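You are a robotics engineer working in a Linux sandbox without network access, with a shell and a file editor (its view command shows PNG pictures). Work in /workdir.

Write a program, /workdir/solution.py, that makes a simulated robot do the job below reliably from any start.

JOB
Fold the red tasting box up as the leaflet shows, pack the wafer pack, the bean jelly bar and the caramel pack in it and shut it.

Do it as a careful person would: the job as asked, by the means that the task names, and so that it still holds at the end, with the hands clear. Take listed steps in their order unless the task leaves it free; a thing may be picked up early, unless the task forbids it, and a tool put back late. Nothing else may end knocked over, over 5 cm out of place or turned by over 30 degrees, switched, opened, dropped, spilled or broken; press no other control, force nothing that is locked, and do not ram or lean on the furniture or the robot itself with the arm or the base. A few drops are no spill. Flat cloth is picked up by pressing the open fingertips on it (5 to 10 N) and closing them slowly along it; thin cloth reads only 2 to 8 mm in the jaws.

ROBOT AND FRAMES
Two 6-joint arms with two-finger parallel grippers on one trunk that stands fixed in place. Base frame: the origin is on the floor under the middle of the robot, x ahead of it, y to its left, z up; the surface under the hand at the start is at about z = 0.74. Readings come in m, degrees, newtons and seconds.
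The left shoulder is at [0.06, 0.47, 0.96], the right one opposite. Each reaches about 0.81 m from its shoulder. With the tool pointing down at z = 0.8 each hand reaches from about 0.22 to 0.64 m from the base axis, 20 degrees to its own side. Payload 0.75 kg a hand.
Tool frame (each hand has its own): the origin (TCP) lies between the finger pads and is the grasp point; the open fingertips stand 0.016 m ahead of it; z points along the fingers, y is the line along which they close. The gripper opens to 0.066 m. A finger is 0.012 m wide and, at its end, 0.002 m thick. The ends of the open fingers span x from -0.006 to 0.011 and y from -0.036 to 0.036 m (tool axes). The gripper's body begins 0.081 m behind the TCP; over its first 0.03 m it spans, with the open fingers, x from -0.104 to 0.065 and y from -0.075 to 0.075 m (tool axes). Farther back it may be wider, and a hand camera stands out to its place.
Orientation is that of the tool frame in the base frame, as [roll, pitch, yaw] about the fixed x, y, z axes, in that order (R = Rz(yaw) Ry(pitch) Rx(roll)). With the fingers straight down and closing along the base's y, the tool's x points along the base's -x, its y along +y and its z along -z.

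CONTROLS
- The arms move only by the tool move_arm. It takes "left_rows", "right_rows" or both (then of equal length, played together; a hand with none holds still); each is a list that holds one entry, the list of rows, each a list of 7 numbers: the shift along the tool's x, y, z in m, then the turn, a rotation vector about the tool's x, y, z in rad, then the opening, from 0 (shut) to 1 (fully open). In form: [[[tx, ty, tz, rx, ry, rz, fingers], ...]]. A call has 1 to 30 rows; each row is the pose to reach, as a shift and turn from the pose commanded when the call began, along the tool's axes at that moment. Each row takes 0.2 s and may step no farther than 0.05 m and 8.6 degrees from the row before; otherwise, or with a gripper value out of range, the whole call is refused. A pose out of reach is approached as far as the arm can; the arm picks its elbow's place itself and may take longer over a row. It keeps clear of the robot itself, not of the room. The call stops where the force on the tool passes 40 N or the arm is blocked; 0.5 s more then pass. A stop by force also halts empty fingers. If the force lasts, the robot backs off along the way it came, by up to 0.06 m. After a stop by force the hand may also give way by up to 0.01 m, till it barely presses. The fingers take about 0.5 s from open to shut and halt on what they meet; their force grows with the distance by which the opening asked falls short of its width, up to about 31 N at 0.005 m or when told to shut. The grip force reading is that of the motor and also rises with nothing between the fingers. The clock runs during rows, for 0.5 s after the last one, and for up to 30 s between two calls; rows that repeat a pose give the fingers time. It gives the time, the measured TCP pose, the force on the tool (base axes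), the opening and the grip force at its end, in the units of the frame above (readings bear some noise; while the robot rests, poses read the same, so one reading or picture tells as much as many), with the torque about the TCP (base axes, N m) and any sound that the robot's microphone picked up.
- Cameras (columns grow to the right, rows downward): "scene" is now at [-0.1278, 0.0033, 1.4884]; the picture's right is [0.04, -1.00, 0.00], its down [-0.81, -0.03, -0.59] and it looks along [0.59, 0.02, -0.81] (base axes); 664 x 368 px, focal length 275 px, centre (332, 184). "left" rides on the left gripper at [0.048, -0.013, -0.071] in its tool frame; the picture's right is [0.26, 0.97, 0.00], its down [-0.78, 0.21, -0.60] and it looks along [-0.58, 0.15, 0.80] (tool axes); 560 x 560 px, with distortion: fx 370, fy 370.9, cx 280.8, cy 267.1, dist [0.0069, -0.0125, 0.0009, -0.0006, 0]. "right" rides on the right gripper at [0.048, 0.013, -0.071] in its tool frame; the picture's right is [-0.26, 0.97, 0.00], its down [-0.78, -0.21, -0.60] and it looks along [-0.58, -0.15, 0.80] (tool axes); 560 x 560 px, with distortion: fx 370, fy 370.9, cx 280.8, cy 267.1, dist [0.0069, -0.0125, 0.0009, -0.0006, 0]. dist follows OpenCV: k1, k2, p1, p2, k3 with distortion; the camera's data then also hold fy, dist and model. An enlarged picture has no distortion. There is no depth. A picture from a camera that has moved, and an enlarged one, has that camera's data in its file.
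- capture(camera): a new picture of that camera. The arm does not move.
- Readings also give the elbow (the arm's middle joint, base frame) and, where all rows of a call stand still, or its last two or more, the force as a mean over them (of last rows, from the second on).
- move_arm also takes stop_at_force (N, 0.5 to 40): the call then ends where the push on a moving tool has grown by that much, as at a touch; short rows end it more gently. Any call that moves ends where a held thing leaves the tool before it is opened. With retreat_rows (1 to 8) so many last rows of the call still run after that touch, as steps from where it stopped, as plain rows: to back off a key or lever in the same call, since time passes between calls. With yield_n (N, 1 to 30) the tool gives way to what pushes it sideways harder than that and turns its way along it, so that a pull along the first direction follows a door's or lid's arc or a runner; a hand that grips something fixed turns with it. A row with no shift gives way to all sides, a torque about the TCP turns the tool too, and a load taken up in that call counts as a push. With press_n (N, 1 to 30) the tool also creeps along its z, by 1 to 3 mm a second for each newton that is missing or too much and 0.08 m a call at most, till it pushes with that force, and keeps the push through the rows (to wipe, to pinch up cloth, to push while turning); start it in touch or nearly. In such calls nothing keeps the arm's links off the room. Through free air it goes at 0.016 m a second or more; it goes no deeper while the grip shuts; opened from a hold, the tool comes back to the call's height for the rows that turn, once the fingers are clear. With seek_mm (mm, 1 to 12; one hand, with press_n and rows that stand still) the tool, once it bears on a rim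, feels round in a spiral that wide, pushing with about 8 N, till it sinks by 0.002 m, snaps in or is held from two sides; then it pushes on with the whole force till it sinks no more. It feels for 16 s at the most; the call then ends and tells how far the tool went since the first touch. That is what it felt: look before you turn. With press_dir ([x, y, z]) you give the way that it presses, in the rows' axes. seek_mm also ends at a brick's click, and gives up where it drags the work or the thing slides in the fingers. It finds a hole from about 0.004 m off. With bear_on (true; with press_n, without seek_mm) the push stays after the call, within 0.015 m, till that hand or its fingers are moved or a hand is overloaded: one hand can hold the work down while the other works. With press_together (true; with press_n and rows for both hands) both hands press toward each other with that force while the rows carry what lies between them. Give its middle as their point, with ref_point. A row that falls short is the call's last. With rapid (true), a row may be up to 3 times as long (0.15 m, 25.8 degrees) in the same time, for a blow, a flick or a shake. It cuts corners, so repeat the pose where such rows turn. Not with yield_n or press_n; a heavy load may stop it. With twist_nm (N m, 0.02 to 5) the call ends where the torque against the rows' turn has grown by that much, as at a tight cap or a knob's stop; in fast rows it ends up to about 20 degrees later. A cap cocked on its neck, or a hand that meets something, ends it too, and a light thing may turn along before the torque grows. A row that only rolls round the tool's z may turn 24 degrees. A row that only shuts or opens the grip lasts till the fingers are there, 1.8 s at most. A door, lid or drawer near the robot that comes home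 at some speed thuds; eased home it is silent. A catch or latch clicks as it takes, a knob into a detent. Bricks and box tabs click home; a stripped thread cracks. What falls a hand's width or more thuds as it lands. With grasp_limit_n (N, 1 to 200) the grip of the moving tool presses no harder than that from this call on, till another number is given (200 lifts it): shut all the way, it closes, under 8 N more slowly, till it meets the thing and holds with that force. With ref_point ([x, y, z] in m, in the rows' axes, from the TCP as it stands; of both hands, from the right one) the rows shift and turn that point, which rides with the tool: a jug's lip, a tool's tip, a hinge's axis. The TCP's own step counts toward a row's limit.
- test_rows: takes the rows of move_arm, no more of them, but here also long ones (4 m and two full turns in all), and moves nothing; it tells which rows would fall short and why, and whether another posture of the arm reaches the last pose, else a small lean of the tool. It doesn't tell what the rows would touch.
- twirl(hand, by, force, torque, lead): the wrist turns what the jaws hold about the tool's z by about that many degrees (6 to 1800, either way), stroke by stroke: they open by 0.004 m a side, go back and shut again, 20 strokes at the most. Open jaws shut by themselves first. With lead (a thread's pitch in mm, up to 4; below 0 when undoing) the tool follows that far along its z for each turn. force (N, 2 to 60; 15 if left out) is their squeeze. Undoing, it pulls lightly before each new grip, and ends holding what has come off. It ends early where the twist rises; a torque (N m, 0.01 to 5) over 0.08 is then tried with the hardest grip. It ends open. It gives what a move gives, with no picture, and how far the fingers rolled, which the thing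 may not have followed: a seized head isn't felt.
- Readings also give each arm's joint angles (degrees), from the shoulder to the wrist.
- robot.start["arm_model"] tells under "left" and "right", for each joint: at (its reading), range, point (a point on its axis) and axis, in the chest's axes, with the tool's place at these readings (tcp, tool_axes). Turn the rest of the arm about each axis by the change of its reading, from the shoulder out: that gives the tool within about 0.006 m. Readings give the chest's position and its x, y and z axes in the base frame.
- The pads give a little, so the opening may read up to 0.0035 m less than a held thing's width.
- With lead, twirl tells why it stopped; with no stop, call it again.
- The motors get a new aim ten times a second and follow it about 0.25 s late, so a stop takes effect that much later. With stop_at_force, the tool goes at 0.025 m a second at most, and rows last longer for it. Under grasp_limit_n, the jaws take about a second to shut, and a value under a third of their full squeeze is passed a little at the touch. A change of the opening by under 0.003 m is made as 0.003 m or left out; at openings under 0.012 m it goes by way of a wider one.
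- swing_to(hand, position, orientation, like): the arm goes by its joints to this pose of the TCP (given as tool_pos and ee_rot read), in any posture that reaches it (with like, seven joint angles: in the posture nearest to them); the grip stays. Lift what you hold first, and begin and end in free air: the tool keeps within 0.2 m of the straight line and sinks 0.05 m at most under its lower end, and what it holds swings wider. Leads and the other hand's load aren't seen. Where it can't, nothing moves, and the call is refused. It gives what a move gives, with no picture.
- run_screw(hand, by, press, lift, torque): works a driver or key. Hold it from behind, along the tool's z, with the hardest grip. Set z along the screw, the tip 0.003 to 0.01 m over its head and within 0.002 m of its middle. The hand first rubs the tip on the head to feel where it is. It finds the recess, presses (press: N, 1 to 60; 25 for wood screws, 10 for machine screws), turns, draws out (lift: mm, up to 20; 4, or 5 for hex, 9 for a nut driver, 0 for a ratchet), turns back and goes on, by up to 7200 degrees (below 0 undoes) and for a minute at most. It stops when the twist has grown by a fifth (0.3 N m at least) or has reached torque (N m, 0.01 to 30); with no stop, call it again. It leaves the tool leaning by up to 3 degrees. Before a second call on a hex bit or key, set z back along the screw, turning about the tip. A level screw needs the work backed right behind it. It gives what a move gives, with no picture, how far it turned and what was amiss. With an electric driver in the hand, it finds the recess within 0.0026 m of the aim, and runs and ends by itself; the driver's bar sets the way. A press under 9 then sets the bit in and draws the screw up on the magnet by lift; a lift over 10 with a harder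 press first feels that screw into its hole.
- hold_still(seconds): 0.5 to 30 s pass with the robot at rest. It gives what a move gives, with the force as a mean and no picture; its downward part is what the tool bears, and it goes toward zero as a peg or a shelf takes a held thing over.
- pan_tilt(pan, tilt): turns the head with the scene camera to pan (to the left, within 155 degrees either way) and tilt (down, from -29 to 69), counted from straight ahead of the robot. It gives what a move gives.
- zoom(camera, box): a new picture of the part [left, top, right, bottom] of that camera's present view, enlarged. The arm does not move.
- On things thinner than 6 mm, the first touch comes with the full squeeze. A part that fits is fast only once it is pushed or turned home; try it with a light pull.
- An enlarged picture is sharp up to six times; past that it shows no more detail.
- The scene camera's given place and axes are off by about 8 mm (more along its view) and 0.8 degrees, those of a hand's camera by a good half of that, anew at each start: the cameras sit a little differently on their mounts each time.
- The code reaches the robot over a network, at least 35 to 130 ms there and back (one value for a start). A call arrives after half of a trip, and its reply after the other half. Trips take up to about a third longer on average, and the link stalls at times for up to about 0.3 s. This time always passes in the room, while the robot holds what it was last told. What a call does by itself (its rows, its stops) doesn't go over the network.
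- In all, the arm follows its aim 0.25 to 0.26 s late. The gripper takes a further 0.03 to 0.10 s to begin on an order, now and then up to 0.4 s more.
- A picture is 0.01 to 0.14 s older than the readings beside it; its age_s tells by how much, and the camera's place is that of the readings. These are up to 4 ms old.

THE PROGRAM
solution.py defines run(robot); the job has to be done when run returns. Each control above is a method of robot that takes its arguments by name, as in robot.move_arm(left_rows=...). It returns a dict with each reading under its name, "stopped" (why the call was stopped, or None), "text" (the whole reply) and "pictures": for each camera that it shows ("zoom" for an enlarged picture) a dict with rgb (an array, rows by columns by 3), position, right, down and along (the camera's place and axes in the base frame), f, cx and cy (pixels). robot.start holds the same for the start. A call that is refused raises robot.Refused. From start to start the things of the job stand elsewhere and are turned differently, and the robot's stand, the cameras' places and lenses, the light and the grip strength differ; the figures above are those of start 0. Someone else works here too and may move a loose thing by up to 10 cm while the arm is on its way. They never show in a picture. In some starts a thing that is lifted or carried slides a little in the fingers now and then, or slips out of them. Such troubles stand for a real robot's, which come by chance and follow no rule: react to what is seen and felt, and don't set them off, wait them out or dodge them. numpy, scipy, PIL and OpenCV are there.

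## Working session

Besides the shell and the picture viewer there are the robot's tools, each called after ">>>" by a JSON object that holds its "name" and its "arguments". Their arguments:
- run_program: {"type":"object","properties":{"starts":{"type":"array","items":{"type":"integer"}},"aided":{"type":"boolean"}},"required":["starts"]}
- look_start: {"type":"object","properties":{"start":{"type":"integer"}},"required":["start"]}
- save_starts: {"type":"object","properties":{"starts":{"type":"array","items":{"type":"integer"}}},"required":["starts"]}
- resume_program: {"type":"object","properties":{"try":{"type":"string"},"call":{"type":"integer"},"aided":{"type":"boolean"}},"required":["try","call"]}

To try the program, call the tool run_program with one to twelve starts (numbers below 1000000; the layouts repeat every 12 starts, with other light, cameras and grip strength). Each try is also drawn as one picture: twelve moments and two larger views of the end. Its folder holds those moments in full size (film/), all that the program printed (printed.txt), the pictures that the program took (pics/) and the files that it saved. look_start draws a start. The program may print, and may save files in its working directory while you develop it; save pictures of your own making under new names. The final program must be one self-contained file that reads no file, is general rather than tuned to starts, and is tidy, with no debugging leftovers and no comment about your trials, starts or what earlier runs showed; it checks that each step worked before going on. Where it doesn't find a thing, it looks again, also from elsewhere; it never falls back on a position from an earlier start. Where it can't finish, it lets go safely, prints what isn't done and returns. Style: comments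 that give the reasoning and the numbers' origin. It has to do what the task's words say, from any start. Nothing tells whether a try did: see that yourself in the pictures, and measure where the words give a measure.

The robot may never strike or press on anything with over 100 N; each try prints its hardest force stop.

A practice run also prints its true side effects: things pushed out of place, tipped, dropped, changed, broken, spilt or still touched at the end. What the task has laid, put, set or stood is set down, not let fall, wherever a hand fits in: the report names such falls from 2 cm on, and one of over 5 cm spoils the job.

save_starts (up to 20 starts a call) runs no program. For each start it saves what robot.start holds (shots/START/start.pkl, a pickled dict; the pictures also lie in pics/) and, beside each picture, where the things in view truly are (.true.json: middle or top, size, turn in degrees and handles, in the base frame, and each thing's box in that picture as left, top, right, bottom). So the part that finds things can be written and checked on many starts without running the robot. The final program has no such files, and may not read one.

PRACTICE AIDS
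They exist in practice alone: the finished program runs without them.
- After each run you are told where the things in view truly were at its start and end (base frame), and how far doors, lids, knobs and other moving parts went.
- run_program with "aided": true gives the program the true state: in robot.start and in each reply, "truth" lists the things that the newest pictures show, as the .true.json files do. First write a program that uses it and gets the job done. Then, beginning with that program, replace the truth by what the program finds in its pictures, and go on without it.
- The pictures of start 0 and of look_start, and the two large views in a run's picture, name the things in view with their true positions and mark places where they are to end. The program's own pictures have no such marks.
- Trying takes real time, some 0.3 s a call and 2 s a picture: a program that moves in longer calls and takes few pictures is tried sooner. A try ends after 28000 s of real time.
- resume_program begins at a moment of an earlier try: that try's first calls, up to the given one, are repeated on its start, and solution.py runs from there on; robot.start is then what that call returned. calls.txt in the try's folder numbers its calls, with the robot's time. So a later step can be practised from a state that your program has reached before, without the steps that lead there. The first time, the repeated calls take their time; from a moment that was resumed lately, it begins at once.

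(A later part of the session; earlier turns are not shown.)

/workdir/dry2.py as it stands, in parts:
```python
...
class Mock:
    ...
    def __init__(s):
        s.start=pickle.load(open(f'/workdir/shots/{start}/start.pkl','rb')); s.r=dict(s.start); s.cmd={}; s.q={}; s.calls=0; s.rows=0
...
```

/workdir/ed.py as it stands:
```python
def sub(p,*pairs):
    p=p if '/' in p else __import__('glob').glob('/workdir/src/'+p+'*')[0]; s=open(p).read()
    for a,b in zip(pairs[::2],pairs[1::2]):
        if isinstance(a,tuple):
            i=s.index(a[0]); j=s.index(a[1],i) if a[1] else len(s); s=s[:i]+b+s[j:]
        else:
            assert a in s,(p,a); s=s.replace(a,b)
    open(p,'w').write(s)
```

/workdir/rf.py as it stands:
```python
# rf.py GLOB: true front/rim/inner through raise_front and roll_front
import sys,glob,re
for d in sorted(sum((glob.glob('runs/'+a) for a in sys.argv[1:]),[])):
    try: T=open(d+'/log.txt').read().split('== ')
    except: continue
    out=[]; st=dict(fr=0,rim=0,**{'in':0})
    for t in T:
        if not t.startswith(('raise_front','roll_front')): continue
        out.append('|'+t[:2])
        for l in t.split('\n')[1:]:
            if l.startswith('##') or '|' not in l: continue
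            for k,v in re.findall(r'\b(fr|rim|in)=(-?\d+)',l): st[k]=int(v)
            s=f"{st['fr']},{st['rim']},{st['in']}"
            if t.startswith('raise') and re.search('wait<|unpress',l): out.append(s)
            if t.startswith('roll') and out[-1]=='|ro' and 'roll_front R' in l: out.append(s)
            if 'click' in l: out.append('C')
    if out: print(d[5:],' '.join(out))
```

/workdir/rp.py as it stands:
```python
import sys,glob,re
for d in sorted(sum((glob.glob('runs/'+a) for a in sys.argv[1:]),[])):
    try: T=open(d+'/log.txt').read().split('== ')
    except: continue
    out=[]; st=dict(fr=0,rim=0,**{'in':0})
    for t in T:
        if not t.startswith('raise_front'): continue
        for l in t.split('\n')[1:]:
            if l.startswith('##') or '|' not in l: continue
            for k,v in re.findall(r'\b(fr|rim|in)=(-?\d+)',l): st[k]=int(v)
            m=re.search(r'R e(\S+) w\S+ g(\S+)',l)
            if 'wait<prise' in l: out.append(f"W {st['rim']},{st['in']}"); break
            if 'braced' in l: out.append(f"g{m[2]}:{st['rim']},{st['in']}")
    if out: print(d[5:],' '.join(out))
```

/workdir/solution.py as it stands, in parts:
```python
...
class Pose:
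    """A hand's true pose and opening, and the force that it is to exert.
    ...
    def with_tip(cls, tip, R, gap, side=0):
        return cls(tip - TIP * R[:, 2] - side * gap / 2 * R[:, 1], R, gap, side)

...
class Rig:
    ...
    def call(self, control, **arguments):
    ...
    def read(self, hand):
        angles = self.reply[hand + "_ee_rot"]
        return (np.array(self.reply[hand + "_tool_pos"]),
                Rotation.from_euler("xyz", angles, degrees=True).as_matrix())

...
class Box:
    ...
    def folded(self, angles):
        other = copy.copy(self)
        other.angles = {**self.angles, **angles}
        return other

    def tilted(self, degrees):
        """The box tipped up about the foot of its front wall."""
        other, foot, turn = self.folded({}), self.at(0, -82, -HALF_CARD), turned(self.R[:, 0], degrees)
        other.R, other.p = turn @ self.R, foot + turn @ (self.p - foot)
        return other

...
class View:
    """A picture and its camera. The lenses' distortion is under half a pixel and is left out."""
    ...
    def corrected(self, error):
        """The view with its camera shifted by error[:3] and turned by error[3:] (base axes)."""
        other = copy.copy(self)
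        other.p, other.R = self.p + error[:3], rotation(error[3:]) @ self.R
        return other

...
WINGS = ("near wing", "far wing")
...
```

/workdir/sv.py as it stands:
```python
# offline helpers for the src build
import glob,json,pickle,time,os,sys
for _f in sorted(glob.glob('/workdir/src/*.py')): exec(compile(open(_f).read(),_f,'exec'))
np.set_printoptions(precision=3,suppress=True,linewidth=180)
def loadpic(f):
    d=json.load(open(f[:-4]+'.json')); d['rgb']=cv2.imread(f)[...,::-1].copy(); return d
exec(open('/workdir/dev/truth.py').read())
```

>>> {"name": "resume_program", "arguments": {"try": "082_start243", "call": 512, "aided": true}}

```text
start 243: the program ran to its end; ended at 1081 s after 30 calls; force stops 0; side effects: none; picture: runs/084_start243/film.png
truly, at the start (base frame, m): red tasting box middle [0.426, 0.019, 0.741], turned 23.0 degrees; wafer pack middle [0.552, -0.27, 0.75], turned 4.0 degrees; red tasting box inside top [0.426, 0.021, 0.743], turned 23.0 degrees; bean jelly bar middle [0.394, -0.242, 0.75], turned -25.0 degrees; caramel pack middle [0.487, 0.396, 0.749], turned -10.0 degrees; red tasting box left front ear middle [0.36, -0.125, 0.741], turned to -0.0 degrees (shut 90.0, open 0.0); red tasting box inner wall middle [0.488, -0.13, 0.741], turned to -0.0 degrees (shut 90.0, open 0.0); red tasting box wall top middle [0.478, -0.105, 0.741], turned to -0.0 degrees (shut 90.0, open 0.0); red tasting box front wall middle [0.467, -0.079, 0.741], turned to -0.0 degrees (shut 90.0, open 0.0); red tasting box left side middle [0.319, -0.025, 0.741], turned to 0.0 degrees (shut 90.0, open 0.0); red tasting box lid middle [0.347, 0.21, 0.741], turned to -0.0 degrees (shut 90.0, open 0.0); red tasting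 box back wall middle [0.386, 0.117, 0.741], turned to -0.0 degrees (shut 90.0, open 0.0); red tasting box left lid wing middle [0.248, 0.173, 0.741], turned to 0.0 degrees (shut 90.0, open 0.0); red tasting box left back ear middle [0.279, 0.072, 0.741], turned to 0.0 degrees (shut 90.0, open 0.0); red tasting box lid flap middle [0.31, 0.3, 0.741], turned to 0.0 degrees (shut 90.0, open 0.0); red tasting box right lid wing middle [0.443, 0.254, 0.741], turned to 0.0 degrees (shut 90.0, open 0.0)
truly, at the end (base frame, m): red tasting box middle [0.38, 0.014, 0.741], turned 2.0 degrees; red tasting box inside top [0.38, 0.016, 0.743], turned 2.0 degrees; caramel pack middle [0.425, 0.018, 0.752], turned -88.0 degrees; short divider middle [0.307, -0.47, 0.762], turned -90.0 degrees; short divider middle [0.343, -0.47, 0.762], turned -90.0 degrees; short divider middle [0.379, -0.47, 0.762], turned -90.0 degrees; short divider stand middle [0.343, -0.47, 0.748], turned -90.0 degrees; clear cover middle [0.52, -0.47, 0.775], turned -90.0 degrees; long divider middle [0.317, -0.76, 0.762], turned -90.0 degrees; long divider middle [0.353, -0.76, 0.762], turned -90.0 degrees; long divider stand middle [0.335, -0.76, 0.748], turned -90.0 degrees; red tasting box left back ear middle [0.314, 0.091, 0.766], turned to 89.4 degrees (shut 90.0, open 0.0); wooden gift tray middle [0.5, -0.76, 0.757], turned -90.0 degrees; red tasting box wall top middle [0.383, -0.064, 0.791], turned to 80.0 degrees (shut 90.0, open 0.0); red tasting box back wall middle [0.378, 0.097, 0.766], turned to 87.6 degrees (shut 90.0, open 0.0)
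truly, parts that move: red tasting box left front ear turns from 90 (shut) to 0 (open) degrees: -0 at the start, -50.2 to 147.2 on the way, 89.6 at the end; red tasting box inner wall turns from 90 (shut) to 0 (open) degrees: -0 at the start, -0 to 111 on the way, 99 at the end; red tasting box wall top turns from 90 (shut) to 0 (open) degrees: -0 at the start, -0.1 to 97.2 on the way, 80 at the end; red tasting box front wall turns from 90 (shut) to 0 (open) degrees: -0 at the start, -0.1 to 90.6 on the way, 89.5 at the end; red tasting box left side turns from 90 (shut) to 0 (open) degrees: 0 at the start, 0 to 152.2 on the way, 89.7 at the end; red tasting box lid turns from 90 (shut) to 0 (open) degrees: -0 at the start, -1.7 to 94.9 on the way, 94.9 at the end; red tasting box back wall turns from 90 (shut) to 0 (open) degrees: -0 at the start, -2 to 90.5 on the way, 87.6 at the end; red tasting box left lid wing turns from 90 (shut) to 0 (open) degrees: 0 at the start, 0 to 161.4 on the way, 90 at the end
resume 512 1012.6
The box is folded, packed and shut.
extra: {}
```

```bash
cd /workdir; python3 rp.py '083*'; python3 rf.py '083*'; cat > dev/x10.py <<'EOF'
_ip=is_packed; _once=[]
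def is_packed(b,name):
    if name=='wafer pack' and not _once: _once.append(1); return False
    return _ip(b,name)
EOF
./mk2 resume=082_start243:512:4-4 x10.py
```

```text
083_start248 g7.8:0,0 g7.9:10,10 g6.6:12,12 g6.4:14,14 W 16,15
083_start248 |ra 1,16,15 74,64,20 39,35,8 |ro 89,97,62 C
2158 lines
```

>>> {"name": "resume_program", "arguments": {"try": "082_start243", "call": 512, "aided": true}}

```text
start 243: the program ran to its end; ended at 1040 s after 24 calls; force stops 0; side effects: none; picture: runs/085_start243/film.png
truly, at the start (base frame, m): red tasting box middle [0.426, 0.019, 0.741], turned 23.0 degrees; wafer pack middle [0.552, -0.27, 0.75], turned 4.0 degrees; red tasting box inside top [0.426, 0.021, 0.743], turned 23.0 degrees; bean jelly bar middle [0.394, -0.242, 0.75], turned -25.0 degrees; caramel pack middle [0.487, 0.396, 0.749], turned -10.0 degrees; red tasting box left front ear middle [0.36, -0.125, 0.741], turned to -0.0 degrees (shut 90.0, open 0.0); red tasting box inner wall middle [0.488, -0.13, 0.741], turned to -0.0 degrees (shut 90.0, open 0.0); red tasting box wall top middle [0.478, -0.105, 0.741], turned to -0.0 degrees (shut 90.0, open 0.0); red tasting box front wall middle [0.467, -0.079, 0.741], turned to -0.0 degrees (shut 90.0, open 0.0); red tasting box left side middle [0.319, -0.025, 0.741], turned to 0.0 degrees (shut 90.0, open 0.0); red tasting box lid middle [0.347, 0.21, 0.741], turned to -0.0 degrees (shut 90.0, open 0.0); red tasting box back wall middle [0.386, 0.117, 0.741], turned to -0.0 degrees (shut 90.0, open 0.0); red tasting box left lid wing middle [0.248, 0.173, 0.741], turned to 0.0 degrees (shut 90.0, open 0.0); red tasting box left back ear middle [0.279, 0.072, 0.741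], turned to 0.0 degrees (shut 90.0, open 0.0); red tasting box lid flap middle [0.31, 0.3, 0.741], turned to 0.0 degrees (shut 90.0, open 0.0); red tasting box right lid wing middle [0.443, 0.254, 0.741], turned to 0.0 degrees (shut 90.0, open 0.0)
truly, at the end (base frame, m): red tasting box middle [0.38, 0.015, 0.741], turned 2.0 degrees; wafer pack middle [0.341, 0.013, 0.753], turned 93.0 degrees; red tasting box inside top [0.38, 0.016, 0.743], turned 2.0 degrees; bean jelly bar middle [0.381, 0.019, 0.753], turned 93.0 degrees; caramel pack middle [0.425, 0.018, 0.752], turned -87.0 degrees; short divider middle [0.307, -0.47, 0.762], turned -90.0 degrees; short divider middle [0.343, -0.47, 0.762], turned -90.0 degrees; short divider middle [0.379, -0.47, 0.762], turned -90.0 degrees; short divider stand middle [0.343, -0.47, 0.748], turned -90.0 degrees; red tasting box lid flap middle [0.372, 0.254, 0.88], turned to 68.6 degrees (shut 90.0, open 0.0); clear cover middle [0.52, -0.47, 0.775], turned -90.0 degrees; red tasting box left lid wing middle [0.287, 0.186, 0.833], turned to 90.1 degrees (shut 90.0, open 0.0); red tasting box lid middle [0.374, 0.198, 0.816], turned to -0.6 degrees (shut 90.0, open 0.0); red tasting box right lid wing middle [0.461, 0.192, 0.833], turned to 90.2 degrees (shut 90.0, open 0.0); long divider middle [0.317, -0.76, 0.762], turned -90.0 degrees; long divider middle [0.353, -0.76, 0.762], turned -90.0 degrees
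truly, parts that move: red tasting box left front ear turns from 90 (shut) to 0 (open) degrees: -0 at the start, -0 to -0 on the way, -0 at the end; red tasting box inner wall turns from 90 (shut) to 0 (open) degrees: -0 at the start, -0 to 99.1 on the way, 98.9 at the end; red tasting box wall top turns from 90 (shut) to 0 (open) degrees: -0 at the start, -0 to 80.1 on the way, 80.1 at the end; red tasting box front wall turns from 90 (shut) to 0 (open) degrees: -0 at the start, -0 to 90.6 on the way, 89.5 at the end; red tasting box left side turns from 90 (shut) to 0 (open) degrees: 0 at the start, 0 to 89.7 on the way, 89.7 at the end; red tasting box lid turns from 90 (shut) to 0 (open) degrees: -0 at the start, -0.6 to -0 on the way, -0.6 at the end; red tasting box back wall turns from 90 (shut) to 0 (open) degrees: -0 at the start, -0 to 36.6 on the way, 36.5 at the end; red tasting box left lid wing turns from 90 (shut) to 0 (open) degrees: 0 at the start, 0 to 90.1 on the way, 90.1 at the end
resume 512 1012.6
The box is folded, packed and shut.
extra: {}
```

```bash
cd /workdir; cp -r src src.bak085; sed -n '63,$p' src/20_box.py; sed -n 1,290p src/30_sight.py
```

```text
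    def __getitem__(self, crease):
        return self.angles[crease]

    def folded(self, angles):
        other = copy.copy(self)
        other.angles = {**self.angles, **angles}
        return other

    def tilted(self, degrees):
        """The box tipped up about the foot of its front wall."""
        other, foot, turn = self.folded({}), self.at(0, -82, -HALF_CARD), turned(self.R[:, 0], degrees)
        other.R, other.p = turn @ self.R, foot + turn @ (self.p - foot)
        return other

    def frames(self):
        """For each panel, the turn and shift that take its place in the pattern to the room."""
        frames = {"floor": (self.R, self.p)}
        for name in CREASES:
            parent, point, axis, _ = PANELS[name]
            R, p = frames[parent]
            fold, pivot = turned(axis, self.angles[name]), np.array([*point, 0]) * MM
            frames[name] = (R @ fold, p + R @ (pivot - fold @ pivot))
        return frames

    def at(self, u, v, height=0.0, panel="floor"):
        R, p = self.frames()[panel]
        return p + R @ np.array([u, v, height]) * MM

    def surface(self):
        """Points all over the panels, less than a finger's width apart."""
        points = []
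        for name, (R, p) in self.frames().items():
            (u0, v0), (u1, v1) = np.min(PANELS[name][3], axis=0), np.max(PANELS[name][3], axis=0)
            points.append(p + np.mgrid[u0:u1:20j, v0:v1:20j, 0:1].reshape(3, -1).T @ R.T * MM)
        return np.vstack(points)

    def distance_to(self, other):
        """How far the front or the end of the lid is from its place in the other box."""
        return max(np.linalg.norm(self.at(0, v) - other.at(0, v)) for v in (-100, 250))


# ---------------------------------------------------------------- seeing the box

class View:
    """A picture and its camera. The lenses' distortion is under half a pixel and is left out."""

    def __init__(self, picture):
        self.rgb = picture["rgb"].astype(np.float32)
        self.p = np.array(picture["position"], float)
        self.R = Rotation.from_matrix(np.transpose([picture[k] for k in ("right", "down", "along")])).as_matrix()
        self.f = np.array([picture["f"], picture.get("fy", picture["f"])])
        self.centre = np.array([picture["cx"], picture["cy"]]) - 0.5

    def corrected(self, error):
        """The view with its camera shifted by error[:3] and turned by error[3:] (base axes)."""
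        other = copy.copy(self)
        other.p, other.R = self.p + error[:3], rotation(error[3:]) @ self.R
        return other

    def project(self, points):
        local = (points - self.p) @ self.R
        return self.centre + self.f * local[..., :2] / local[..., 2:]

    def on_plane(self, pixels, height):
        """Where the rays of these pixels meet a level plane."""
        rays = np.insert((pixels - self.centre) / self.f, 2, 1, axis=-1) @ self.R.T
        return self.p + rays * (height - self.p[2]) / np.minimum(rays[..., 2:], -0.05)

    def table(self):
        """For every pixel, the point of the table's plane that it shows."""
        return self.on_plane(np.moveaxis(np.indices(self.rgb.shape[:2])[::-1], 0, 2), TABLE)

    def redness(self):
        """1 on the card's faces, 0 on its cut edges and the table, 0.5 at their border."""
        chroma = (self.rgb[..., 0] - self.rgb[..., 1]) / (self.rgb.sum(axis=2) + 20)
        red = chroma[chroma > 0.15]
        if red.size < 500:
            return np.zeros_like(chroma)
        # Half card and half bright table give 0.45 of the card's chroma.
        return np.interp(chroma / np.median(red), (0.05, 0.45, 0.9), (0, 0.5, 1)).astype(np.float32)


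def largest_blob(mask):
    joined = cv2.morphologyEx(mask.astype(np.uint8), cv2.MORPH_CLOSE, np.ones((7, 7), np.uint8))
    count, labels, stats, _ = cv2.connectedComponentsWithStats(joined)
    if count < 2:
        return np.zeros(mask.shape, bool)
    return labels == 1 + np.argmax(stats[1:, cv2.CC_STAT_AREA])


def centroid(image):
    return np.array(ndimage.center_of_mass(image))[::-1]


def jacobian(residuals, deltas):
    """Central differences with steps of about a pixel, which the default ones would not see."""
    return lambda x: np.column_stack([(residuals(x + d) - residuals(x - d)) / (2 * d.sum())
                                      for d in np.diag(deltas)])


class Pattern:
    """The cutting pattern as maps (4 cells to the mm) and as short pieces of cut edge."""
    CELLS, CORNER = 4, np.array([-250, -330])

    def __init__(self):
        self.outlines = [np.array(panel[3], float) for panel in PANELS.values()]
        self.panel = np.zeros((800 * self.CELLS, 500 * self.CELLS), np.uint8)
        slots = [np.array(SLOT, float), np.array(mirrored(SLOT), float)]
        for number, outline in [*enumerate(self.outlines, 1), *((0, slot) for slot in slots)]:
            cv2.fillPoly(self.panel, [np.round(16 * self.cell(outline)).astype(np.int32)], number, shift=4)
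        card = (self.panel > 0).astype(np.uint8)
        self.distance = (cv2.distanceTransform(1 - card, cv2.DIST_L2, 5)
                         - cv2.distanceTransform(card, cv2.DIST_L2, 5)) / self.CELLS
        pieces = [(0, np.insert(slot, 2, HALF_CARD, axis=1), Z) for slot in slots]
        for number, outline in enumerate(self.outlines):
            for a, b in zip(outline, np.roll(outline, -1, axis=0)):
                outward = unit([b[1] - a[1], a[0] - b[0], 0])
                ends = np.linspace(a, b, 2 + int(np.linalg.norm(b - a) / 8))
                for c, d in zip(ends, ends[1:]):
                    if self.panel_at((c + d) / 2 + outward[:2]) == 0:
                        # The red of the faces bleeds over half of the edge's thickness.
                        corners = [(*c, -0.7), (*d, -0.7), (*d, 0.7), (*c, 0.7)]
                        pieces.append((number, corners, outward))
        self.owner, self.pieces, self.outward = (np.array(column) for column in zip(*pieces))

    def cell(self, points):
        return (points - self.CORNER) * self.CELLS - 0.5

    def panel_at(self, points):
        cell = np.clip(np.round(self.cell(points)), 0, np.array(self.panel.shape[::-1]) - 1).astype(int)
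        return self.panel[cell[..., 1], cell[..., 0]]

    def distance_at(self, points):
        """Millimetres from the blank's outline, below 0 inside it."""
        return ndimage.map_coordinates(self.distance, self.cell(points).T[::-1], order=1, mode="nearest")

    def draw(self, box, view):
        """The redness that this box would show: all faces, less the cut edges in sight."""
        R, p = (np.array(column) for column in zip(*box.frames().values()))
        height, width = view.rgb.shape[:2]
        canvas = np.zeros((2 * height, 2 * width), np.uint8)

        def fine(points):
            return np.round(16 * (2 * view.project(points) + 0.5)).astype(np.int32)

        for i, outline in enumerate(self.outlines):
            for face in (-HALF_CARD, HALF_CARD):
                corners = p[i] + np.insert(outline, 2, face, axis=1) @ R[i].T * MM
                cv2.fillPoly(canvas, [fine(corners)], 255, shift=4)
        pieces = p[self.owner, None] + np.einsum("nij,nkj->nki", R[self.owner], self.pieces) * MM
        middles = pieces.mean(axis=1)
        facing = np.einsum("nij,nj,ni->n", R[self.owner], self.outward, view.p - middles) > 0
        # A piece is hidden where its ray to the camera passes through another panel.
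        start = np.einsum("kij,nki->nkj", R, middles[facing, None] - p) / MM
        end = np.einsum("kij,ki->kj", R, view.p - p) / MM
        share = start[..., 2:] / (start[..., 2:] - end[:, 2:])
        crossed = self.panel_at((start + share * (end - start))[..., :2]) == np.arange(1, len(R) + 1)
        crossed &= (share[..., 0] > 0) & (share[..., 0] < 1) & (self.owner[facing, None] != np.arange(len(R)))
        cv2.fillPoly(canvas, list(fine(pieces[facing][~crossed.any(axis=1)])), 0, shift=4)
        return cv2.resize(canvas, (width, height), interpolation=cv2.INTER_AREA).astype(np.float32) / 255


class BoxFit:
    """Finds the box's place and crease angles that best explain one scene picture."""

    def __init__(self, pattern, view):
        self.pattern, self.view = pattern, view
        redness = view.redness()
        # The leaflet's drawings are red too, but they are small and apart from the box.
        self.blob = largest_blob(redness > 0.5)
        self.seen = redness * ndimage.binary_dilation(self.blob, iterations=3)
        # A pack says nothing about the card that it hides.
        self.weight = 1 - hidden_by_packs(view).astype(np.float32)
        # Nor does the robot's own trunk, which hides the table up to 0.22 m ahead.
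        self.weight *= view.table()[..., 0] > 0.226

    def difference(self, box, blur=1.0):
        return cv2.GaussianBlur((self.pattern.draw(box, self.view) - self.seen) * self.weight, (0, 0), blur)

    def cost(self, box, blur=1.0):
        return cv2.norm(self.difference(box, blur), cv2.NORM_L2SQR)

    def mismatch(self, box):
        """The share of the box's picture that is not explained, thin lines apart."""
        return np.count_nonzero(np.abs(self.difference(box, 2.0)) > 0.5) / max(1, np.count_nonzero(self.blob))

    def relocate(self, box, turns):
        """Try these turns of the box, each with its centroid laid on the one seen."""
        tried = []
        for turn in turns:
            place = box.place + [0, 0, turn]
            for _ in range(2):
                drawn = self.pattern.draw(Box(*place, box.angles), self.view)
                seen, now = self.view.on_plane(np.array([centroid(self.seen), centroid(drawn + 1e-9)]), TABLE)
                place[:2] += (seen - now)[:2]
            tried.append(Box(*place, box.angles))
        return min(tried, key=lambda b: self.cost(b, 4.0))

    def scan(self, box, creases):
        """Try each of these creases over its whole range, the others staying as they are.

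        A panel can show nearly the same outline at two angles, so the best three
        valleys are each searched to the bottom, and the one expected gets a head start.
        """
        for name in creases:
            def cost(angle, blur=1.0):
                return self.cost(box.folded({name: angle}), blur) + 0.3 * abs(angle - box[name])
            angles = np.arange(-32 if "ear" in name[-3:] else -4, 125, 4)
            costs = np.array([cost(angle, 2.0) for angle in angles])
            valleys = [i for i in np.argsort(costs) if costs[i] <= costs[max(0, i - 1):i + 2].min()][:3]
            close = [box[name]] + [angles[i] + k for i in valleys for k in range(-3, 4)]
            box = box.folded({name: float(min(close, key=cost))})
        return box

    def refine(self, box, blur, creases):
        """Gauss-Newton steps; a weak spring keeps hidden creases at their present angle."""
        start = np.array([*box.place, *(box[name] for name in creases)])
        deltas = blur * np.array([MM, MM, 0.4] + [2.0] * len(creases))
        spring = np.array([0, 0, 0] + [0.1] * len(creases)) * deltas ** 2

        def made(x):
            return Box(*x[:3], {**box.angles, **dict(zip(creases, x[3:]))})

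        def image(x):
            return self.difference(made(x), blur).ravel()

        def total(x):
            return self.cost(made(x), blur) + spring @ ((x - start) / deltas) ** 2

        x = start
        for _ in range(4):
            J = np.array([(image(x + d) - image(x - d)) / 2 for d in np.diag(deltas)])
            step = -np.linalg.solve(J @ J.T + np.diag(spring + 1e-3), J @ image(x) + spring * (x - start) / deltas)
            x = min((x + k * step * deltas for k in (0, 0.5, 1, 2)), key=total)
            if np.abs(step).max() < 0.15:
                break
        return made(x)

    def fit(self, guess, creases):
        """The box near this guess. The creases named may have any angle; others stay flat or locked."""
        free = [name for name in CREASES if name in creases or guess[name] not in (0, LOCKED_TRAY.get(name))]

        def polished(box):
            return self.refine(self.refine(box, 2.0, free), 1.0, free)

        nearest = polished(self.refine(guess, 4.0, creases))
        if not creases:
            return nearest
        tried = [nearest]
        for box in (guess, nearest):
            box = self.refine(self.scan(box, creases), 2.5, creases)
            tried.append(polished(self.scan(box, creases)))
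        return min(tried, key=self.cost)


def camera_error(pattern, view, blank, spread, expected=(0,) * 6):
    """The camera's error that lays the flat blank's outline on the one seen.

    `spread` is how far its place and direction may be from those expected. Returns the
    error, its information matrix and the outline's median misfit in pixels.
    """
    red = (cv2.GaussianBlur(view.redness(), (0, 0), 0.8) > 0.5).astype(np.uint8)
    # The black fingers hide part of the card, and their edges are not its outline.
    dark = ((view.rgb.max(axis=2) < 75) & (red == 0)).astype(np.uint8)
    usable = cv2.dilate(cv2.morphologyEx(dark, cv2.MORPH_OPEN, np.ones((9, 9), np.uint8)),
                        np.ones((15, 15), np.uint8)) == 0
    # Small red patches are the leaflet's drawings.
    _, labels, stats, _ = cv2.connectedComponentsWithStats(red)
    areas = stats[:, cv2.CC_STAT_AREA]
    small = (areas < 0.25 * areas[1:].max(initial=0))[labels] & (red > 0)
    usable = np.pad((usable & ~ndimage.binary_dilation(small, iterations=2))[4:-4, 4:-4], 4)
    contours = [c[:, 0] for c in cv2.findContours(red, cv2.RETR_LIST, cv2.CHAIN_APPROX_NONE)[0] if len(c) > 60]
    outline = np.vstack(contours + [np.zeros((0, 2), int)])
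    outline = outline[usable[outline[:, 1], outline[:, 0]]]
    if len(outline) < 200:
        return np.zeros(6), np.zeros((6, 6)), np.inf
    grid = 8 * np.argwhere(usable[::8, ::8])[:, ::-1]
    inside = 2.0 * red[grid[:, 1], grid[:, 0]] - 1
    spread = np.repeat(spread, 3)

    def misfit(error, pixels):
        moved = view.corrected(error)
        points = moved.on_plane(pixels, TABLE + 2 * HALF_CARD * MM)
        scale = moved.f[0] * MM / ((points - moved.p) @ moved.R[:, 2])
        return pattern.distance_at(((points - blank.p) @ blank.R)[:, :2] / MM) * scale

    def by_area(error):
        return np.r_[np.maximum(misfit(error, grid) * inside, 0), 4 * (error - expected) / spread]

    def by_outline(error):
        return np.r_[misfit(error, outline), 0.5 * (error - expected) / spread]

    # The areas pull in from afar; the outline then gives the precision.
    error, deltas = np.array(expected, float), [2e-4] * 3 + [5e-4] * 3
    for residuals, scale in ((by_area, 15), (by_outline, 5), (by_outline, 1.5)):
        error = least_squares(residuals, error, jacobian(residuals, deltas), loss="cauchy",
                              f_scale=scale, x_scale=spread, max_nfev=30).x
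    rest = np.abs(by_outline(error))
    J = jacobian(by_outline, deltas)(error)[rest < 2]
    # Neighbouring outline pixels err alike: about twenty of them count as one.
    return error, J.T @ J / 20, np.median(rest)


# ---------------------------------------------------------------- seeing the packs

# name: length, width and height in mm; the wrapper's range of hue and its least saturation
PACKS = {
    "wafer pack": ((125, 46, 21), (39, 62, 0.35)),
    "bean jelly bar": ((110, 34, 20), (80, 155, 0.27)),
    "caramel pack": ((85, 44, 19), (195, 240, 0.30)),
}
TABLE_EDGE = 0.24   # nearer than this the camera sees the green floor
ROOM_WALL = 0.635   # the table's left end stands against a wall


def pack_colour(view, name):
    hue, saturation, value = cv2.split(cv2.cvtColor(view.rgb, cv2.COLOR_RGB2HSV))
    low, high, least = PACKS[name][1]
    return (hue > low) & (hue < high) & (saturation > least) & (value > 30)


def hidden_by_packs(view):
    """The wrappers with their print and their borders."""
    mask = np.any([pack_colour(view, name) for name in PACKS], axis=0).astype(np.uint8)
    for operation, size in ((cv2.MORPH_OPEN, 3), (cv2.MORPH_CLOSE, 21), (cv2.MORPH_DILATE, 5)):
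        mask = cv2.morphologyEx(mask, operation, np.ones((size, size), np.uint8))
    return mask > 0


@dataclass
class Pack:
```

```bash
cd /workdir; sed -n '291,$p' src/30_sight.py; cat src/40_calib.py
```

```text
    """A pack's middle, its axes (along, across, up) and its size as it lies."""
    middle: np.ndarray
    R: np.ndarray
    size: np.ndarray
    misfit: float = 0.0

    def corners(self):
        return self.middle + (np.array(list(product((-0.5, 0.5), repeat=3))) * self.size) @ self.R.T


def fit_block(sightings, size, slant=()):
    """The block of this size whose outline in each view is the hull of the pixels seen there.

    It lies flat on the table, unless a first guess of its height, pitch and roll is given.
    """
    directions = np.array([toward(X, Y, a)[:2] for a in range(0, 360, 10)]).T
    hulls = [(view, (pixels @ directions).max(axis=0)) for view, pixels in sightings]
    view, pixels = sightings[0]
    level = TABLE + size[2] / 2
    points = view.on_plane(pixels, level)[:, :2]
    along = np.linalg.eigh(np.cov(points.T))[1][:, 1]
    per_pixel = np.linalg.norm(view.p - [*points[0], level]) / view.f[0] / MM

    def made(x):
        height, pitch, roll = x[4:] if slant else (0, 0, 0)
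        R = turned(Z, x[2]) @ turned(Y, pitch) @ turned(X, roll)
        return Pack(np.array([x[0], x[1], height]) * MM + level * Z, R, size)

    def residuals(x):
        # x[3] is how much of the border the colour test takes away.
        misses = []
        for view, hull in hulls:
            extents = view.project(made(x).corners()) @ directions - x[3] / per_pixel
            # In the box a pack's sides take on its red, and only the top may show the wrapper's hue.
            least = extents[1::2] if slant else extents
            misses.append(np.clip(hull, least.max(axis=0), extents.max(axis=0)) - hull)
        # In doubt a pack lies level.
        return np.r_[np.ravel(misses) * per_pixel, 3 * (x[3] - 0.5 * per_pixel), 0.2 * x[5:]]

    start = [*points.mean(axis=0) / MM, np.degrees(np.arctan2(along[1], along[0])), 0, *slant]
    result = least_squares(residuals, start, loss="soft_l1", f_scale=0.7)
    if slant:
        # Print or a finger may take a piece off one outline, which then must not count.
        result = least_squares(residuals, result.x, loss="cauchy", f_scale=1.0)
    return replace(made(result.x), misfit=np.abs(result.fun).mean())


def fit_pack(sightings, name):
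    """The pack on its face or its side; None if neither fits. Only two views tell a slant."""
    length, width, thickness = np.array(PACKS[name][0]) * MM
    slants = [(10, 0, roll) for roll in (-25, 0, 25)] if len(sightings) > 1 else [()]
    packs = [fit_block(sightings, np.array(size), slant) for slant in slants
             for size in ((length, width, thickness), (length, thickness, width))]
    # Rolled by over 45 degrees, a pack on its side is the same as one on its face.
    return min((pack for pack in packs if pack.misfit < 2.6 and pack.R[2, 2] > abs(pack.R[2, 1])),
               key=lambda pack: pack.misfit, default=None)


def patches(view, name):
    """The pixels of each patch of this pack's colour that is over the table and about its size."""
    length, width, _ = np.array(PACKS[name][0]) * MM
    pixel = np.linalg.norm(view.p - view.on_plane(view.centre, TABLE)) / view.f[0]
    # Thin lines of the same hue go; the strips that the print leaves are joined.
    mask = (pack_colour(view, name) & (view.table()[..., 0] > TABLE_EDGE)).astype(np.uint8)
    mask &= cv2.morphologyEx(mask, cv2.MORPH_OPEN, np.ones((2 + int(0.0007 / pixel),) * 2, np.uint8))
    count, labels = cv2.connectedComponents(cv2.dilate(mask, np.ones((1 + int(0.016 / pixel),) * 2, np.uint8)))
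    found = [np.argwhere((labels == label) & (mask > 0))[:, ::-1].astype(float) for label in range(1, count)]
    return [pixels for pixels in found if 0.05 < len(pixels) * pixel ** 2 / (length * width) < 3]


def is_in_reach(point):
    """Beyond 0.45 m to the right lie the parts of another gift set."""
    return point[1] > -0.45 and min(np.linalg.norm((point - s)[:2]) for s in SHOULDER.values()) < 0.85


def sighted(view, name):
    """Each patch of this pack's colour that is in reach: its place and its pixels, the largest first."""
    found = [(view.on_plane(pixels.mean(axis=0), TABLE + 0.02), pixels) for pixels in patches(view, name)]
    return sorted(((spot, pixels) for spot, pixels in found if is_in_reach(spot)), key=lambda s: -len(s[1]))


def is_whole(view, pixels):
    return pixels.min() > 3 and np.all(pixels.max(axis=0) < np.array(view.rgb.shape[1::-1]) - 4)


class Eye:
    """The scene camera, turned once toward the work and then left alone."""

    def __init__(self, rig):
        self.rig, self.pattern, self.error = rig, Pattern(), np.zeros(6)
        self.box_view = None
        line = np.array([0.42, 0.08, TABLE]) - rig.robot.start["pictures"]["scene"]["position"]
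        rig.call("pan_tilt", pan=float(np.degrees(np.arctan2(line[1], line[0]))),
                 tilt=float(np.degrees(np.arctan2(-line[2], np.hypot(*line[:2])))))
        self.whole = View(rig.call("capture", camera="scene")["pictures"]["scene"])

    def zoom(self, point, half_width):
        whole = self.whole.corrected(self.error)
        size = np.array(whole.rgb.shape[1::-1])
        half = size * min(0.5, half_width * whole.f[0] / ((point - whole.p) @ whole.R[:, 2]) / size[0])
        middle = np.clip(whole.project(point), half, size - half)
        return self.window([*(middle - half).tolist(), *(middle + half).tolist()])

    def window(self, corners):
        view = View(self.rig.call("zoom", camera="scene", box=corners)["pictures"]["zoom"])
        view.corners = corners
        return view.corrected(self.error)

    def overview(self):
        """All of the table that the hands can reach."""
        return self.zoom(np.array([0.46, 0.08, TABLE]), 0.62)

    def find_blank(self):
        fit = BoxFit(self.pattern, self.overview())
        if np.count_nonzero(fit.blob) < 2000:
            raise Hitch("the blank is not in sight")
        blank = Box(*fit.view.on_plane(centroid(fit.seen), TABLE)[:2], 0)
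        blank = fit.refine(fit.relocate(blank, range(-180, 180, 10)), 3.0, [])
        fit = BoxFit(self.pattern, self.zoom(blank.at(0, 70), 0.36))
        blank = fit.refine(blank, 2.0, [])
        # The camera is not calibrated yet, and may show the blank some per cent too large or small.
        if fit.mismatch(blank) > 0.2:
            raise Hitch("the red thing in sight is not the flat blank")
        return blank

    def calibrate(self, blank):
        """Correct the camera so that it sees the flat blank where it is known to be."""
        view = self.zoom(blank.at(0, 70), 0.34)
        error, _, misfit = camera_error(self.pattern, view, blank, (0.010, np.radians(0.8)))
        if misfit > 1.3:
            raise Hitch("the scene camera's picture does not match the blank")
        self.error = np.r_[self.error[:3] + error[:3], rotation_vector(rotation(error[3:]) @ rotation(self.error[3:]))]

    def measure(self, guesses, creases):
        """The box as it is now. It is near one of the guesses, but for these creases."""
        for _ in range(3):
            aimed = guesses[0]
            self.box_view = self.zoom(aimed.at(0, 70, 20), 0.34)
            fit = BoxFit(self.pattern, self.box_view)
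            if np.count_nonzero(fit.blob) < 2000:
                fit = BoxFit(self.pattern, self.overview())
                if np.count_nonzero(fit.blob) < 500:
                    raise GiveUp("the box is no longer in sight")
            box = min((fit.fit(guess, creases) for guess in guesses), key=fit.cost)
            if fit.mismatch(box) > 0.01:
                moved = [fit.fit(fit.relocate(guess, range(-60, 61, 6)), creases) for guess in guesses]
                box = min(box, *moved, key=fit.cost)
            if fit.mismatch(box) > 0.01:
                loose = [name for name in CREASES if box[name] != LOCKED_TRAY.get(name)]
                box = min(box, fit.fit(box, loose), key=fit.cost)
            if box.distance_to(aimed) < 0.05:
                break
            guesses = [box]
        return box

    def has_moved(self, before, colour, unknown=False):
        """Whether a thing's colour now shows where it did not. The hands can only hide some."""
        after = self.window(before.corners)
        then, now = colour(before), colour(after)
        # The black fingers take on the colour of what they are near.
        if then.any():
            now &= after.rgb.max(axis=2) > 0.6 * np.median(before.rgb[then].max(axis=1))
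        old = ndimage.binary_dilation(ndimage.binary_closing(then, iterations=4) | then | unknown, iterations=4)
        return np.count_nonzero(ndimage.binary_opening(now & ~old, iterations=1)) > 150

    def from_above(self, hand, spot, aside):
        """A hand camera's view of a spot, which it sees just ahead of the open fingers."""
        camera = Y if hand == "left" else -Y
        for lean in range(0, 31, 5):
            z = toward(-Z, unit((spot - SHOULDER[hand]) * [1, 1, 0]), lean)
            R = tool(z, np.cross(z, camera))
            pose = Pose(spot - R @ [-0.045, aside, 0.22], R, FULL_GAP)
            pose.p[1] = min(pose.p[1], ROOM_WALL - 0.1)
            if not overreach(hand, pose):
                break
        if self.rig.is_parked(hand):
            self.rig.swing(hand, pose)
        self.rig.move_hand(hand, pose, pose)
        view, read = View(self.rig.call("capture", camera=hand)["pictures"][hand]), self.rig.read(hand)
        lens, turn = true_camera(hand, read, view, self.rig.arms[hand].errors)
        return view.corrected(np.r_[lens - view.p, rotation_vector(turn)])

    def inspect(self, name, spot):
        """Find the pack near a spot, however it lies: one picture to aim, then one from either side."""
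        hand, sightings = nearer_hand(spot), []
        for aside in (0, -0.05, 0.05):
            view = self.from_above(hand, spot, aside)
            found = sighted(view, name)
            if not found:
                break
            spot, pixels = found[0]
            if is_whole(view, pixels):
                sightings.append((view, pixels))
        self.rig.park(hand, 1.0)
        return fit_pack(sightings[-2:], name) if sightings else None

    def find_pack(self, name, has_fallen):
        """Look at each patch of the pack's colour enlarged, then at all the table, then from the hands."""
        spots = [spot for spot, _ in sighted(self.overview(), name)]
        tiles = [np.array([x, y, TABLE]) for y in np.arange(-0.35, 0.7, 0.25) for x in np.arange(0.32, 0.8, 0.12)]
        for spot in [] if has_fallen else spots + tiles:
            view = self.zoom(spot, 0.2)
            for _, pixels in sighted(view, name):
                pack = is_whole(view, pixels) and fit_pack([(view, pixels)], name)
                if pack:
                    return pack
        # The hands' cameras also see behind the walls and the raised lid.
        hidden = [np.array([x, y, TABLE]) for x, y in ((0.37, 0), (0.52, 0.25), (0.37, 0.4), (0.4, -0.25))]
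        for spot in spots + hidden:
            pack = self.inspect(name, spot)
            if pack:
                return pack
        raise Hitch(f"the {name} is not in sight")


# ---------------------------------------------------------------- calibrating the arms

ROOM_PIVOT = np.array([0.42, 0.08, 0.0])    # the middle of the work; the room is turned about it


class Sighting:
    """A hand camera's picture of the flat blank, with the pose that the arm read."""

    def __init__(self, hand, read, view, blank):
        self.hand, self.read, self.view, self.blank = hand, read, view, blank

    def match(self, pattern, spread, expected=(0,) * 6):
        self.error, information, misfit = camera_error(pattern, self.view, self.blank, spread, expected)
        self.good = misfit < 1.3
        # The model of the arm leaves about 0.6 mm and 0.15 degrees unexplained.
        floor = np.diag(np.repeat([0.0006, np.radians(0.15)], 3) ** 2)
        self.weight = np.zeros((6, 6))
        if self.good:
            self.weight = np.linalg.cholesky(np.linalg.inv(np.linalg.inv(information) + floor)).T

    def predicted(self, errors, room):
        """The camera's error that these errors of the arm and of the room would cause."""
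        lens, turn = true_camera(self.hand, self.read, self.view, errors)
        back = rotation(-Z * room[2])
        lens = ROOM_PIVOT + back @ (lens - ROOM_PIVOT - [room[0], room[1], 0])
        return np.r_[lens - self.view.p, rotation_vector(back @ turn)]


def sighting_postures(hand, blank, count=15):
    """Varied postures over the work in which the hand's camera faces the blank."""
    side = 1 if hand == "left" else -1
    chance, postures = np.random.default_rng(1), []
    for _ in range(40000):
        q = np.radians(chance.uniform([20, -10, 40, -70, 25, -165], [75, 55, 120, 70, 100, 165]))
        q[0] *= -side
        p, R, points, _ = forward(hand, q)
        # High over the packs, and short of the leaflet that stands behind the work.
        if not (0.85 < p[2] < 0.96 and R[2, 2] < -0.75 and 0.27 < p[0] and max(p[0], points[3, 0]) < 0.48):
            continue
        # The camera's place, and the middle of what it sees past the fingers.
        lens, sight = p + R @ [0.048, -0.013 * side, -0.071], R @ unit([-0.36, 0.1 * side, 0.93])
        u, v, _ = blank.R.T @ (lens + sight * (TABLE - lens[2]) / min(sight[2], -0.1) - blank.p)
        if sight[2] < -0.7 and abs(u) < 0.09 and -0.13 < v < 0.25:
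            postures.append(q)
            if len(postures) == count:
                break
    return sorted(postures, key=lambda q: q[5])


def take_sightings(rig, hand, blank):
    sightings = []
    for q in sighting_postures(hand, blank):
        try:
            rig.swing(hand, Pose(*forward(hand, q)[:2], FULL_GAP))
        except Hitch:
            continue
        rig.wait(0.5)
        view = View(rig.call("capture", camera=hand)["pictures"][hand])
        sightings.append(Sighting(hand, rig.read(hand), view, blank))
    rig.park(hand)
    return sightings


def fit_arms(sightings):
    """Each arm's errors, and the shift and turn that the scene camera's room needs.

    An arm has six joint offsets, and a shift and a turn each of its base and of its
    camera's mount. Their spreads are those of the errors that this robot is said to have.
    """
    degree = np.radians(1)
    arm = np.repeat([3 * degree, 3 * degree, 0.003, 0.5 * degree, 0.004, 0.5 * degree], 3)
    spread = np.r_[arm, arm, 0.015, 0.015, 1.5 * degree]

    def parts(x):
        x = x * spread
        return {"left": x[:18], "right": x[18:36]}, x[36:]

    def residuals(x):
        errors, room = parts(x)
        return np.concatenate([s.weight @ (s.predicted(errors[s.hand], room) - s.error)
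                               for s in sightings if s.good] + [x])

    return parts(least_squares(residuals, np.zeros(len(spread)), loss="soft_l1", f_scale=1.5).x)


def calibrate(rig, eye):
    """Calibrate both arms and the scene camera on the flat blank, and return the blank."""
    blank = eye.find_blank()
    eye.calibrate(blank)
    sightings = []
    for hand in HANDS:
        for _ in range(3):
            taken = take_sightings(rig, hand, blank)
            # They are worth nothing if someone has moved the blank in the meantime.
            now = Box(*eye.measure([blank], []).place)
            if now.distance_to(blank) < 0.003:
                sightings += taken
                break
            blank = now
    # The first fit tells where to look in the pictures that were too far off to match.
    for sighting in sightings:
        sighting.match(eye.pattern, (0.02, np.radians(4)))
    errors, room = fit_arms(sightings)
    for sighting in sightings:
        sighting.match(eye.pattern, (0.005, np.radians(1)), sighting.predicted(errors[sighting.hand], room))
    errors, room = fit_arms(sightings)
    for hand in HANDS:
        misfits = [np.linalg.norm((s.predicted(errors[hand], room) - s.error)[:3])
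                   for s in sightings if s.good and s.hand == hand]
        if len(misfits) < 7 or np.median(misfits) > 0.004:
            raise Hitch(f"the {hand} hand's pictures do not match the blank")
    for hand, arm in rig.arms.items():
        arm.errors = errors[hand]
    middle = ROOM_PIVOT + rotation(Z * room[2]) @ (blank.p - ROOM_PIVOT) + [room[0], room[1], 0]
    blank = Box(*middle[:2], blank.place[2] + np.degrees(room[2]))
    eye.calibrate(blank)
    return blank
```

```bash
cd /workdir; sed -n '1,54p' src/50_fold.py; echo ...; sed -n '/^WINGS/,/^def shut/p' src/50_fold.py; ./mk2 final; awk 'length>120{print FILENAME": "FNR": "length}' src/*.py; python3 -m pyflakes solution.py 2>&1 | head
```

```text
# ---------------------------------------------------------------- moving the box

# The near side has to be 0.28 m ahead for a hand to get behind it past the robot's trunk.
NEAR_SIDE_PLACE = (0.425, 0.02, 0)
# The left arm has to be bent at the far side, or its joints' friction swamps the feel.
FAR_SIDE_PLACE = (0.355, 0.04, 0)
# Here both hands reach the rest of the box with their fingers upright.
WORK_PLACE = (0.376, 0.015, 0)


def drag(bench, goal):
    """Slide the flat blank under the fingertips of both hands."""
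    paths = {}
    for hand, v in (("left", 230), ("right", -150)):
        start, end = (pressing(box, -20, v, -box.R[:, 0], gap=0.02) for box in (bench.box, goal))
        # The soft arms trail a dragged load by about 6 mm.
        beyond = end.moved(0.006 * unit(end.p - start.p))
        paths[hand] = [start.moved(0.015 * Z), start, start.pushing(-4 * Z), beyond.pushing(-4 * Z),
                       end, end.moved(0.015 * Z)]
    bench.enter(**{hand: path[0] for hand, path in paths.items()})
    bench.rig.move(**paths, step=0.012)


def shift(bench, place):
    """Slide the box to a place: by a side wall if one stands in reach, else under the fingertips."""
    box = bench.box
    goal = bench.expected = Box(*place, box.angles)
    side, s = ("near side", -1) if box.p[0] > 0.35 else ("far side", 1)
    if box[side] < 70:
        drag(bench, goal)
        return
    hand, sign = ("left", 1) if box.p[1] > 0 else ("right", -1)
    pinch, upright = Pinch(side, (138 * s, 0, 0), -s * X, -s * sign * Z), {side: max(88, box[side])}
    if box["lid"] > 25:
        hand, pinch = "right", Pinch("floor", (0, -78, 44), -Z, Y)
    start, end = pinch.at(box.folded(upright), 0.04), pinch.at(goal.folded(upright))
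    bench.enter(**{hand: start.backed(0.025)})
    bench.grip(hand, start)
    bench.rig.move_hand(hand, end, step=0.015, turn=4)
    bench.rig.settle(hand)
    bench.rig.move_hand(hand, end)
    bench.release(hand, back=0.025)


# ---------------------------------------------------------------- pushing panels up

def angles_of(box, creases):
    return {name: box[name] for name in creases}


def sprung_back(start, top):
    return {name: max(start[name], at_rest(angle)) for name, angle in top.items()}


...
WINGS = ("near wing", "far wing")
LID_BEND = 128      # as far as a pinched wing or flap turns before the hand meets the lid


def fold_lid_parts(bench):
    """Tip the box up by its front wall, so that the wings and the flap can be pinched.

    They are too short and stiff to be prised off the table.
    """
    box, rig = bench.box, bench.rig
    wall, tilt, rest = Pinch("floor", (0, -78, 32), -Z, Y), 35, 0.6 * (LID_BEND - 12)
    parts = [name for name in (*WINGS, "flap") if box[name] < 50]

    def tipped(degrees, angles=()):
        # In the air the lid sags under its own weight.
        sagging = min(1, degrees / 8)
        return box.tilted(degrees).folded({"back": box["back"] - 2 * sagging, "lid": box["lid"] - sagging, **dict(angles)})

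    def take(pinch):
        first = pinch.at(tipped(tilt), 0.06)
        rig.park("left")
        bench.enter(check=False, left=first.backed(0.08))
        bench.grip("left", first)

    bench.expect(dict.fromkeys(parts, rest))
    bench.enter(right=wall.at(box, 0.04).backed(0.04))
    bench.grip("right", wall.at(box, 0.04))
    try:
        rig.move_hand("right", *(wall.at(box.tilted(a)).pushing(-3 * Z) for a in range(5, tilt + 1, 5)))
        for wing in set(parts) & set(WINGS):
            s = sign_of(wing)
            pinch = Pinch(wing, (116 * s, 254, 0), toward(-Y, -s * X, 15), -Z)
            take(pinch)
            bench.bend("left", pinch, tipped(tilt), {wing: box[wing]}, {wing: LID_BEND}, {wing: rest}, 5)
            bench.release("left", back=0.09)
        if "flap" in parts:
            pinch = Pinch("flap", (0, 318, 0), -Y, -Z)
            take(pinch)
            # The box comes down while the flap goes up, which keeps the wrist in its range.
            angles = np.linspace(max(0, box["flap"]), 90, 13)[1:]
            tilts = np.interp(angles, (0, 30, 60, 90), (tilt, 20, 8, 0))
            rig.move(left=[pinch.at(tipped(t, {"flap": a})) for t, a in zip(tilts, angles)],
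                     right=[wall.at(box.tilted(t)).pushing(-3 * Z) for t in tilts], turn=8)
            bench.bend("left", pinch, box, {"flap": 90}, {"flap": LID_BEND}, {"flap": rest}, 5)
            bench.release("left")
    except Hitch:
        bench.release("left", FULL_GAP, 0.09)
        raise
    finally:
        now = np.degrees(np.arccos(min(1, -rig.goal("right").R[2, 2])))
        rig.move_hand("right", *(wall.at(box.tilted(a)) for a in np.linspace(now, 0, 8)))
    bench.release("right", 0.04)


def overbend_wing(bench, wing):
    """Press a wing on to 155 degrees, so that it stays just past upright and clears the side."""
    box, s = bench.box, sign_of(wing)
    V = box.R[:, 1]
    pad, start = Pad(box, wing, (128 * s, 225), s * X, -V), angles_of(box, [wing])
    bench.expect({wing: 92})
    bench.enter_holding("left", pad.at(start, 7, 12), pressing(box, 0, 40, -V, -10), 14)
    sweep(bench, "left", pad, start, [{wing: 155}], 12)
    bench.unpress("right")


def raise_back(bench):
    """Lift the lid by a wing until the back wall is upright. It stays at about half of that."""
    box = bench.box
    pinch = Pinch("near wing", (-120, 210, 0), toward(X, -Y, 50), Z)
    start, top, rest = ({"near wing": 90, "back": back, "lid": lid}
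                        for back, lid in ((box["back"], box["lid"]), (90, 0), (at_rest(90), 0)))
    first = pinch.at(box.folded(start), 0.04)
    # The right hand holds the front wall, well off to the side where the left does not come.
    wall = Pinch("floor", (50, -78, 36), toward(-Z, -X, 10), Y).at(box, 0.03)
    bench.enter(left=first.backed(0.04), right=wall.backed(0.04))
    bench.expect({"back": 40, "lid": 0})
    bench.grip("right", wall)
    bench.grip("left", first)
    bench.bend("left", pinch, box, start, top, rest, 10, by=6)
    bench.release("left", back=0.05)
    bench.release("right")


def shut(bench):
2062 lines
src/50_fold.py: 263: 123
src/60_pack.py: 74: 121
python3.13: No module named pyflakes
```

```bash
cd /workdir; cat > /tmp/e4.py <<'EOF'
import sys; sys.path.insert(0,'/workdir')
from ed import sub
sub('50',
'''        return box.tilted(degrees).folded({"back": box["back"] - 2 * sagging, "lid": box["lid"] - sagging, **dict(angles)})
''','''        sagged = {"back": box["back"] - 2 * sagging, "lid": box["lid"] - sagging}
        return box.tilted(degrees).folded(sagged).folded(dict(angles))
''',
'for wing in set(parts) & set(WINGS):','for wing in (name for name in parts if name in WINGS):')
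sub('60',
'''    touches = [(Pose.with_tip(pack.middle + pack.R @ [along, 0, pack.size[2] / 2] + 0.006 * np.sin(np.radians(lean)) * Z,
''','''    top = pack.middle + pack.size[2] / 2 * pack.R[:, 2]
    touches = [(Pose.with_tip(top + along * pack.R[:, 0] + 0.006 * np.sin(np.radians(lean)) * Z,
''')
sub('30',
'''    def __init__(self, picture):
        self.rgb''','''    def __init__(self, picture, corners=None):
        self.corners = corners      # of an enlarged picture, in the whole view
        self.rgb''',
'''        view = View(self.rig.call("zoom", camera="scene", box=corners)["pictures"]["zoom"])
        view.corners = corners
        return view.corrected(self.error)
''','''        picture = self.rig.call("zoom", camera="scene", box=corners)["pictures"]["zoom"]
        return View(picture, corners).corrected(self.error)
''')
EOF
python3 /tmp/e4.py; ./mk2 final; awk 'length>120{print FILENAME": "FNR": "length}' src/*.py
python3 - <<'EOF'
import ast,re,builtins
s=open('/workdir/solution.py').read(); t=ast.parse(s)
defs=[]
for n in ast.walk(t):
    if isinstance(n,(ast.FunctionDef,ast.ClassDef)): defs.append(n.name)
for n in t.body:
    if isinstance(n,ast.Assign):
        for x in ast.walk(n.targets[0]):
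            if isinstance(x,ast.Name): defs.append(x.id)
    if isinstance(n,(ast.Import,ast.ImportFrom)): defs+=[(a.asname or a.name) for a in n.names]
print('unused:',[d for d in defs if len(re.findall(r'\b'+d+r'\b',s))<2 and not d.startswith('__')])
for f in ast.walk(t):
    if isinstance(f,ast.FunctionDef):
        st={x.id for x in ast.walk(f) if isinstance(x,ast.Name) and isinstance(x.ctx,ast.Store)}|{a.arg for a in f.args.args}
        ld={x.id for x in ast.walk(f) if isinstance(x,ast.Name) and isinstance(x.ctx,ast.Load)}
        u=st-ld-{'_','self','cls'}
        if u: print(f.name,u)
alls={x.id for x in ast.walk(t) if isinstance(x,ast.Name) and isinstance(x.ctx,ast.Store)}|set(defs)|{a.arg for a in ast.walk(t) if isinstance(a,ast.arg)}|set(dir(builtins))|{h.name for h in ast.walk(t) if isinstance(h,ast.ExceptHandler)}
print('undefined:',{x.id for x in ast.walk(t) if isinstance(x,ast.Name)}-alls)
EOF
grep -n -i -E "truth|open\(|start [0-9]|trial|run [0-9]|debug" solution.py; timeout 500 python3 dry2.py 5 2>&1 | tail -5 | cut -c1-200
```

```text
2064 lines
unused: ['run']
choose_grip {'lean'}
cost {'lean'}
undefined: set()
put_in: something hangs on the left hand; looking again
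put_in caramel pack {'lean l': 5} 
shut: something hangs on the left hand; looking again
The box is folded, packed and shut.
calls 426 rows 1835
```

```bash
cd /workdir; ./mk2 final; cp solution.py final_v1.py; cp -r src src.v1; md5sum solution.py
```

```text
2064 lines
38e9f7f037657d0ae104ad9c58912113  solution.py
```

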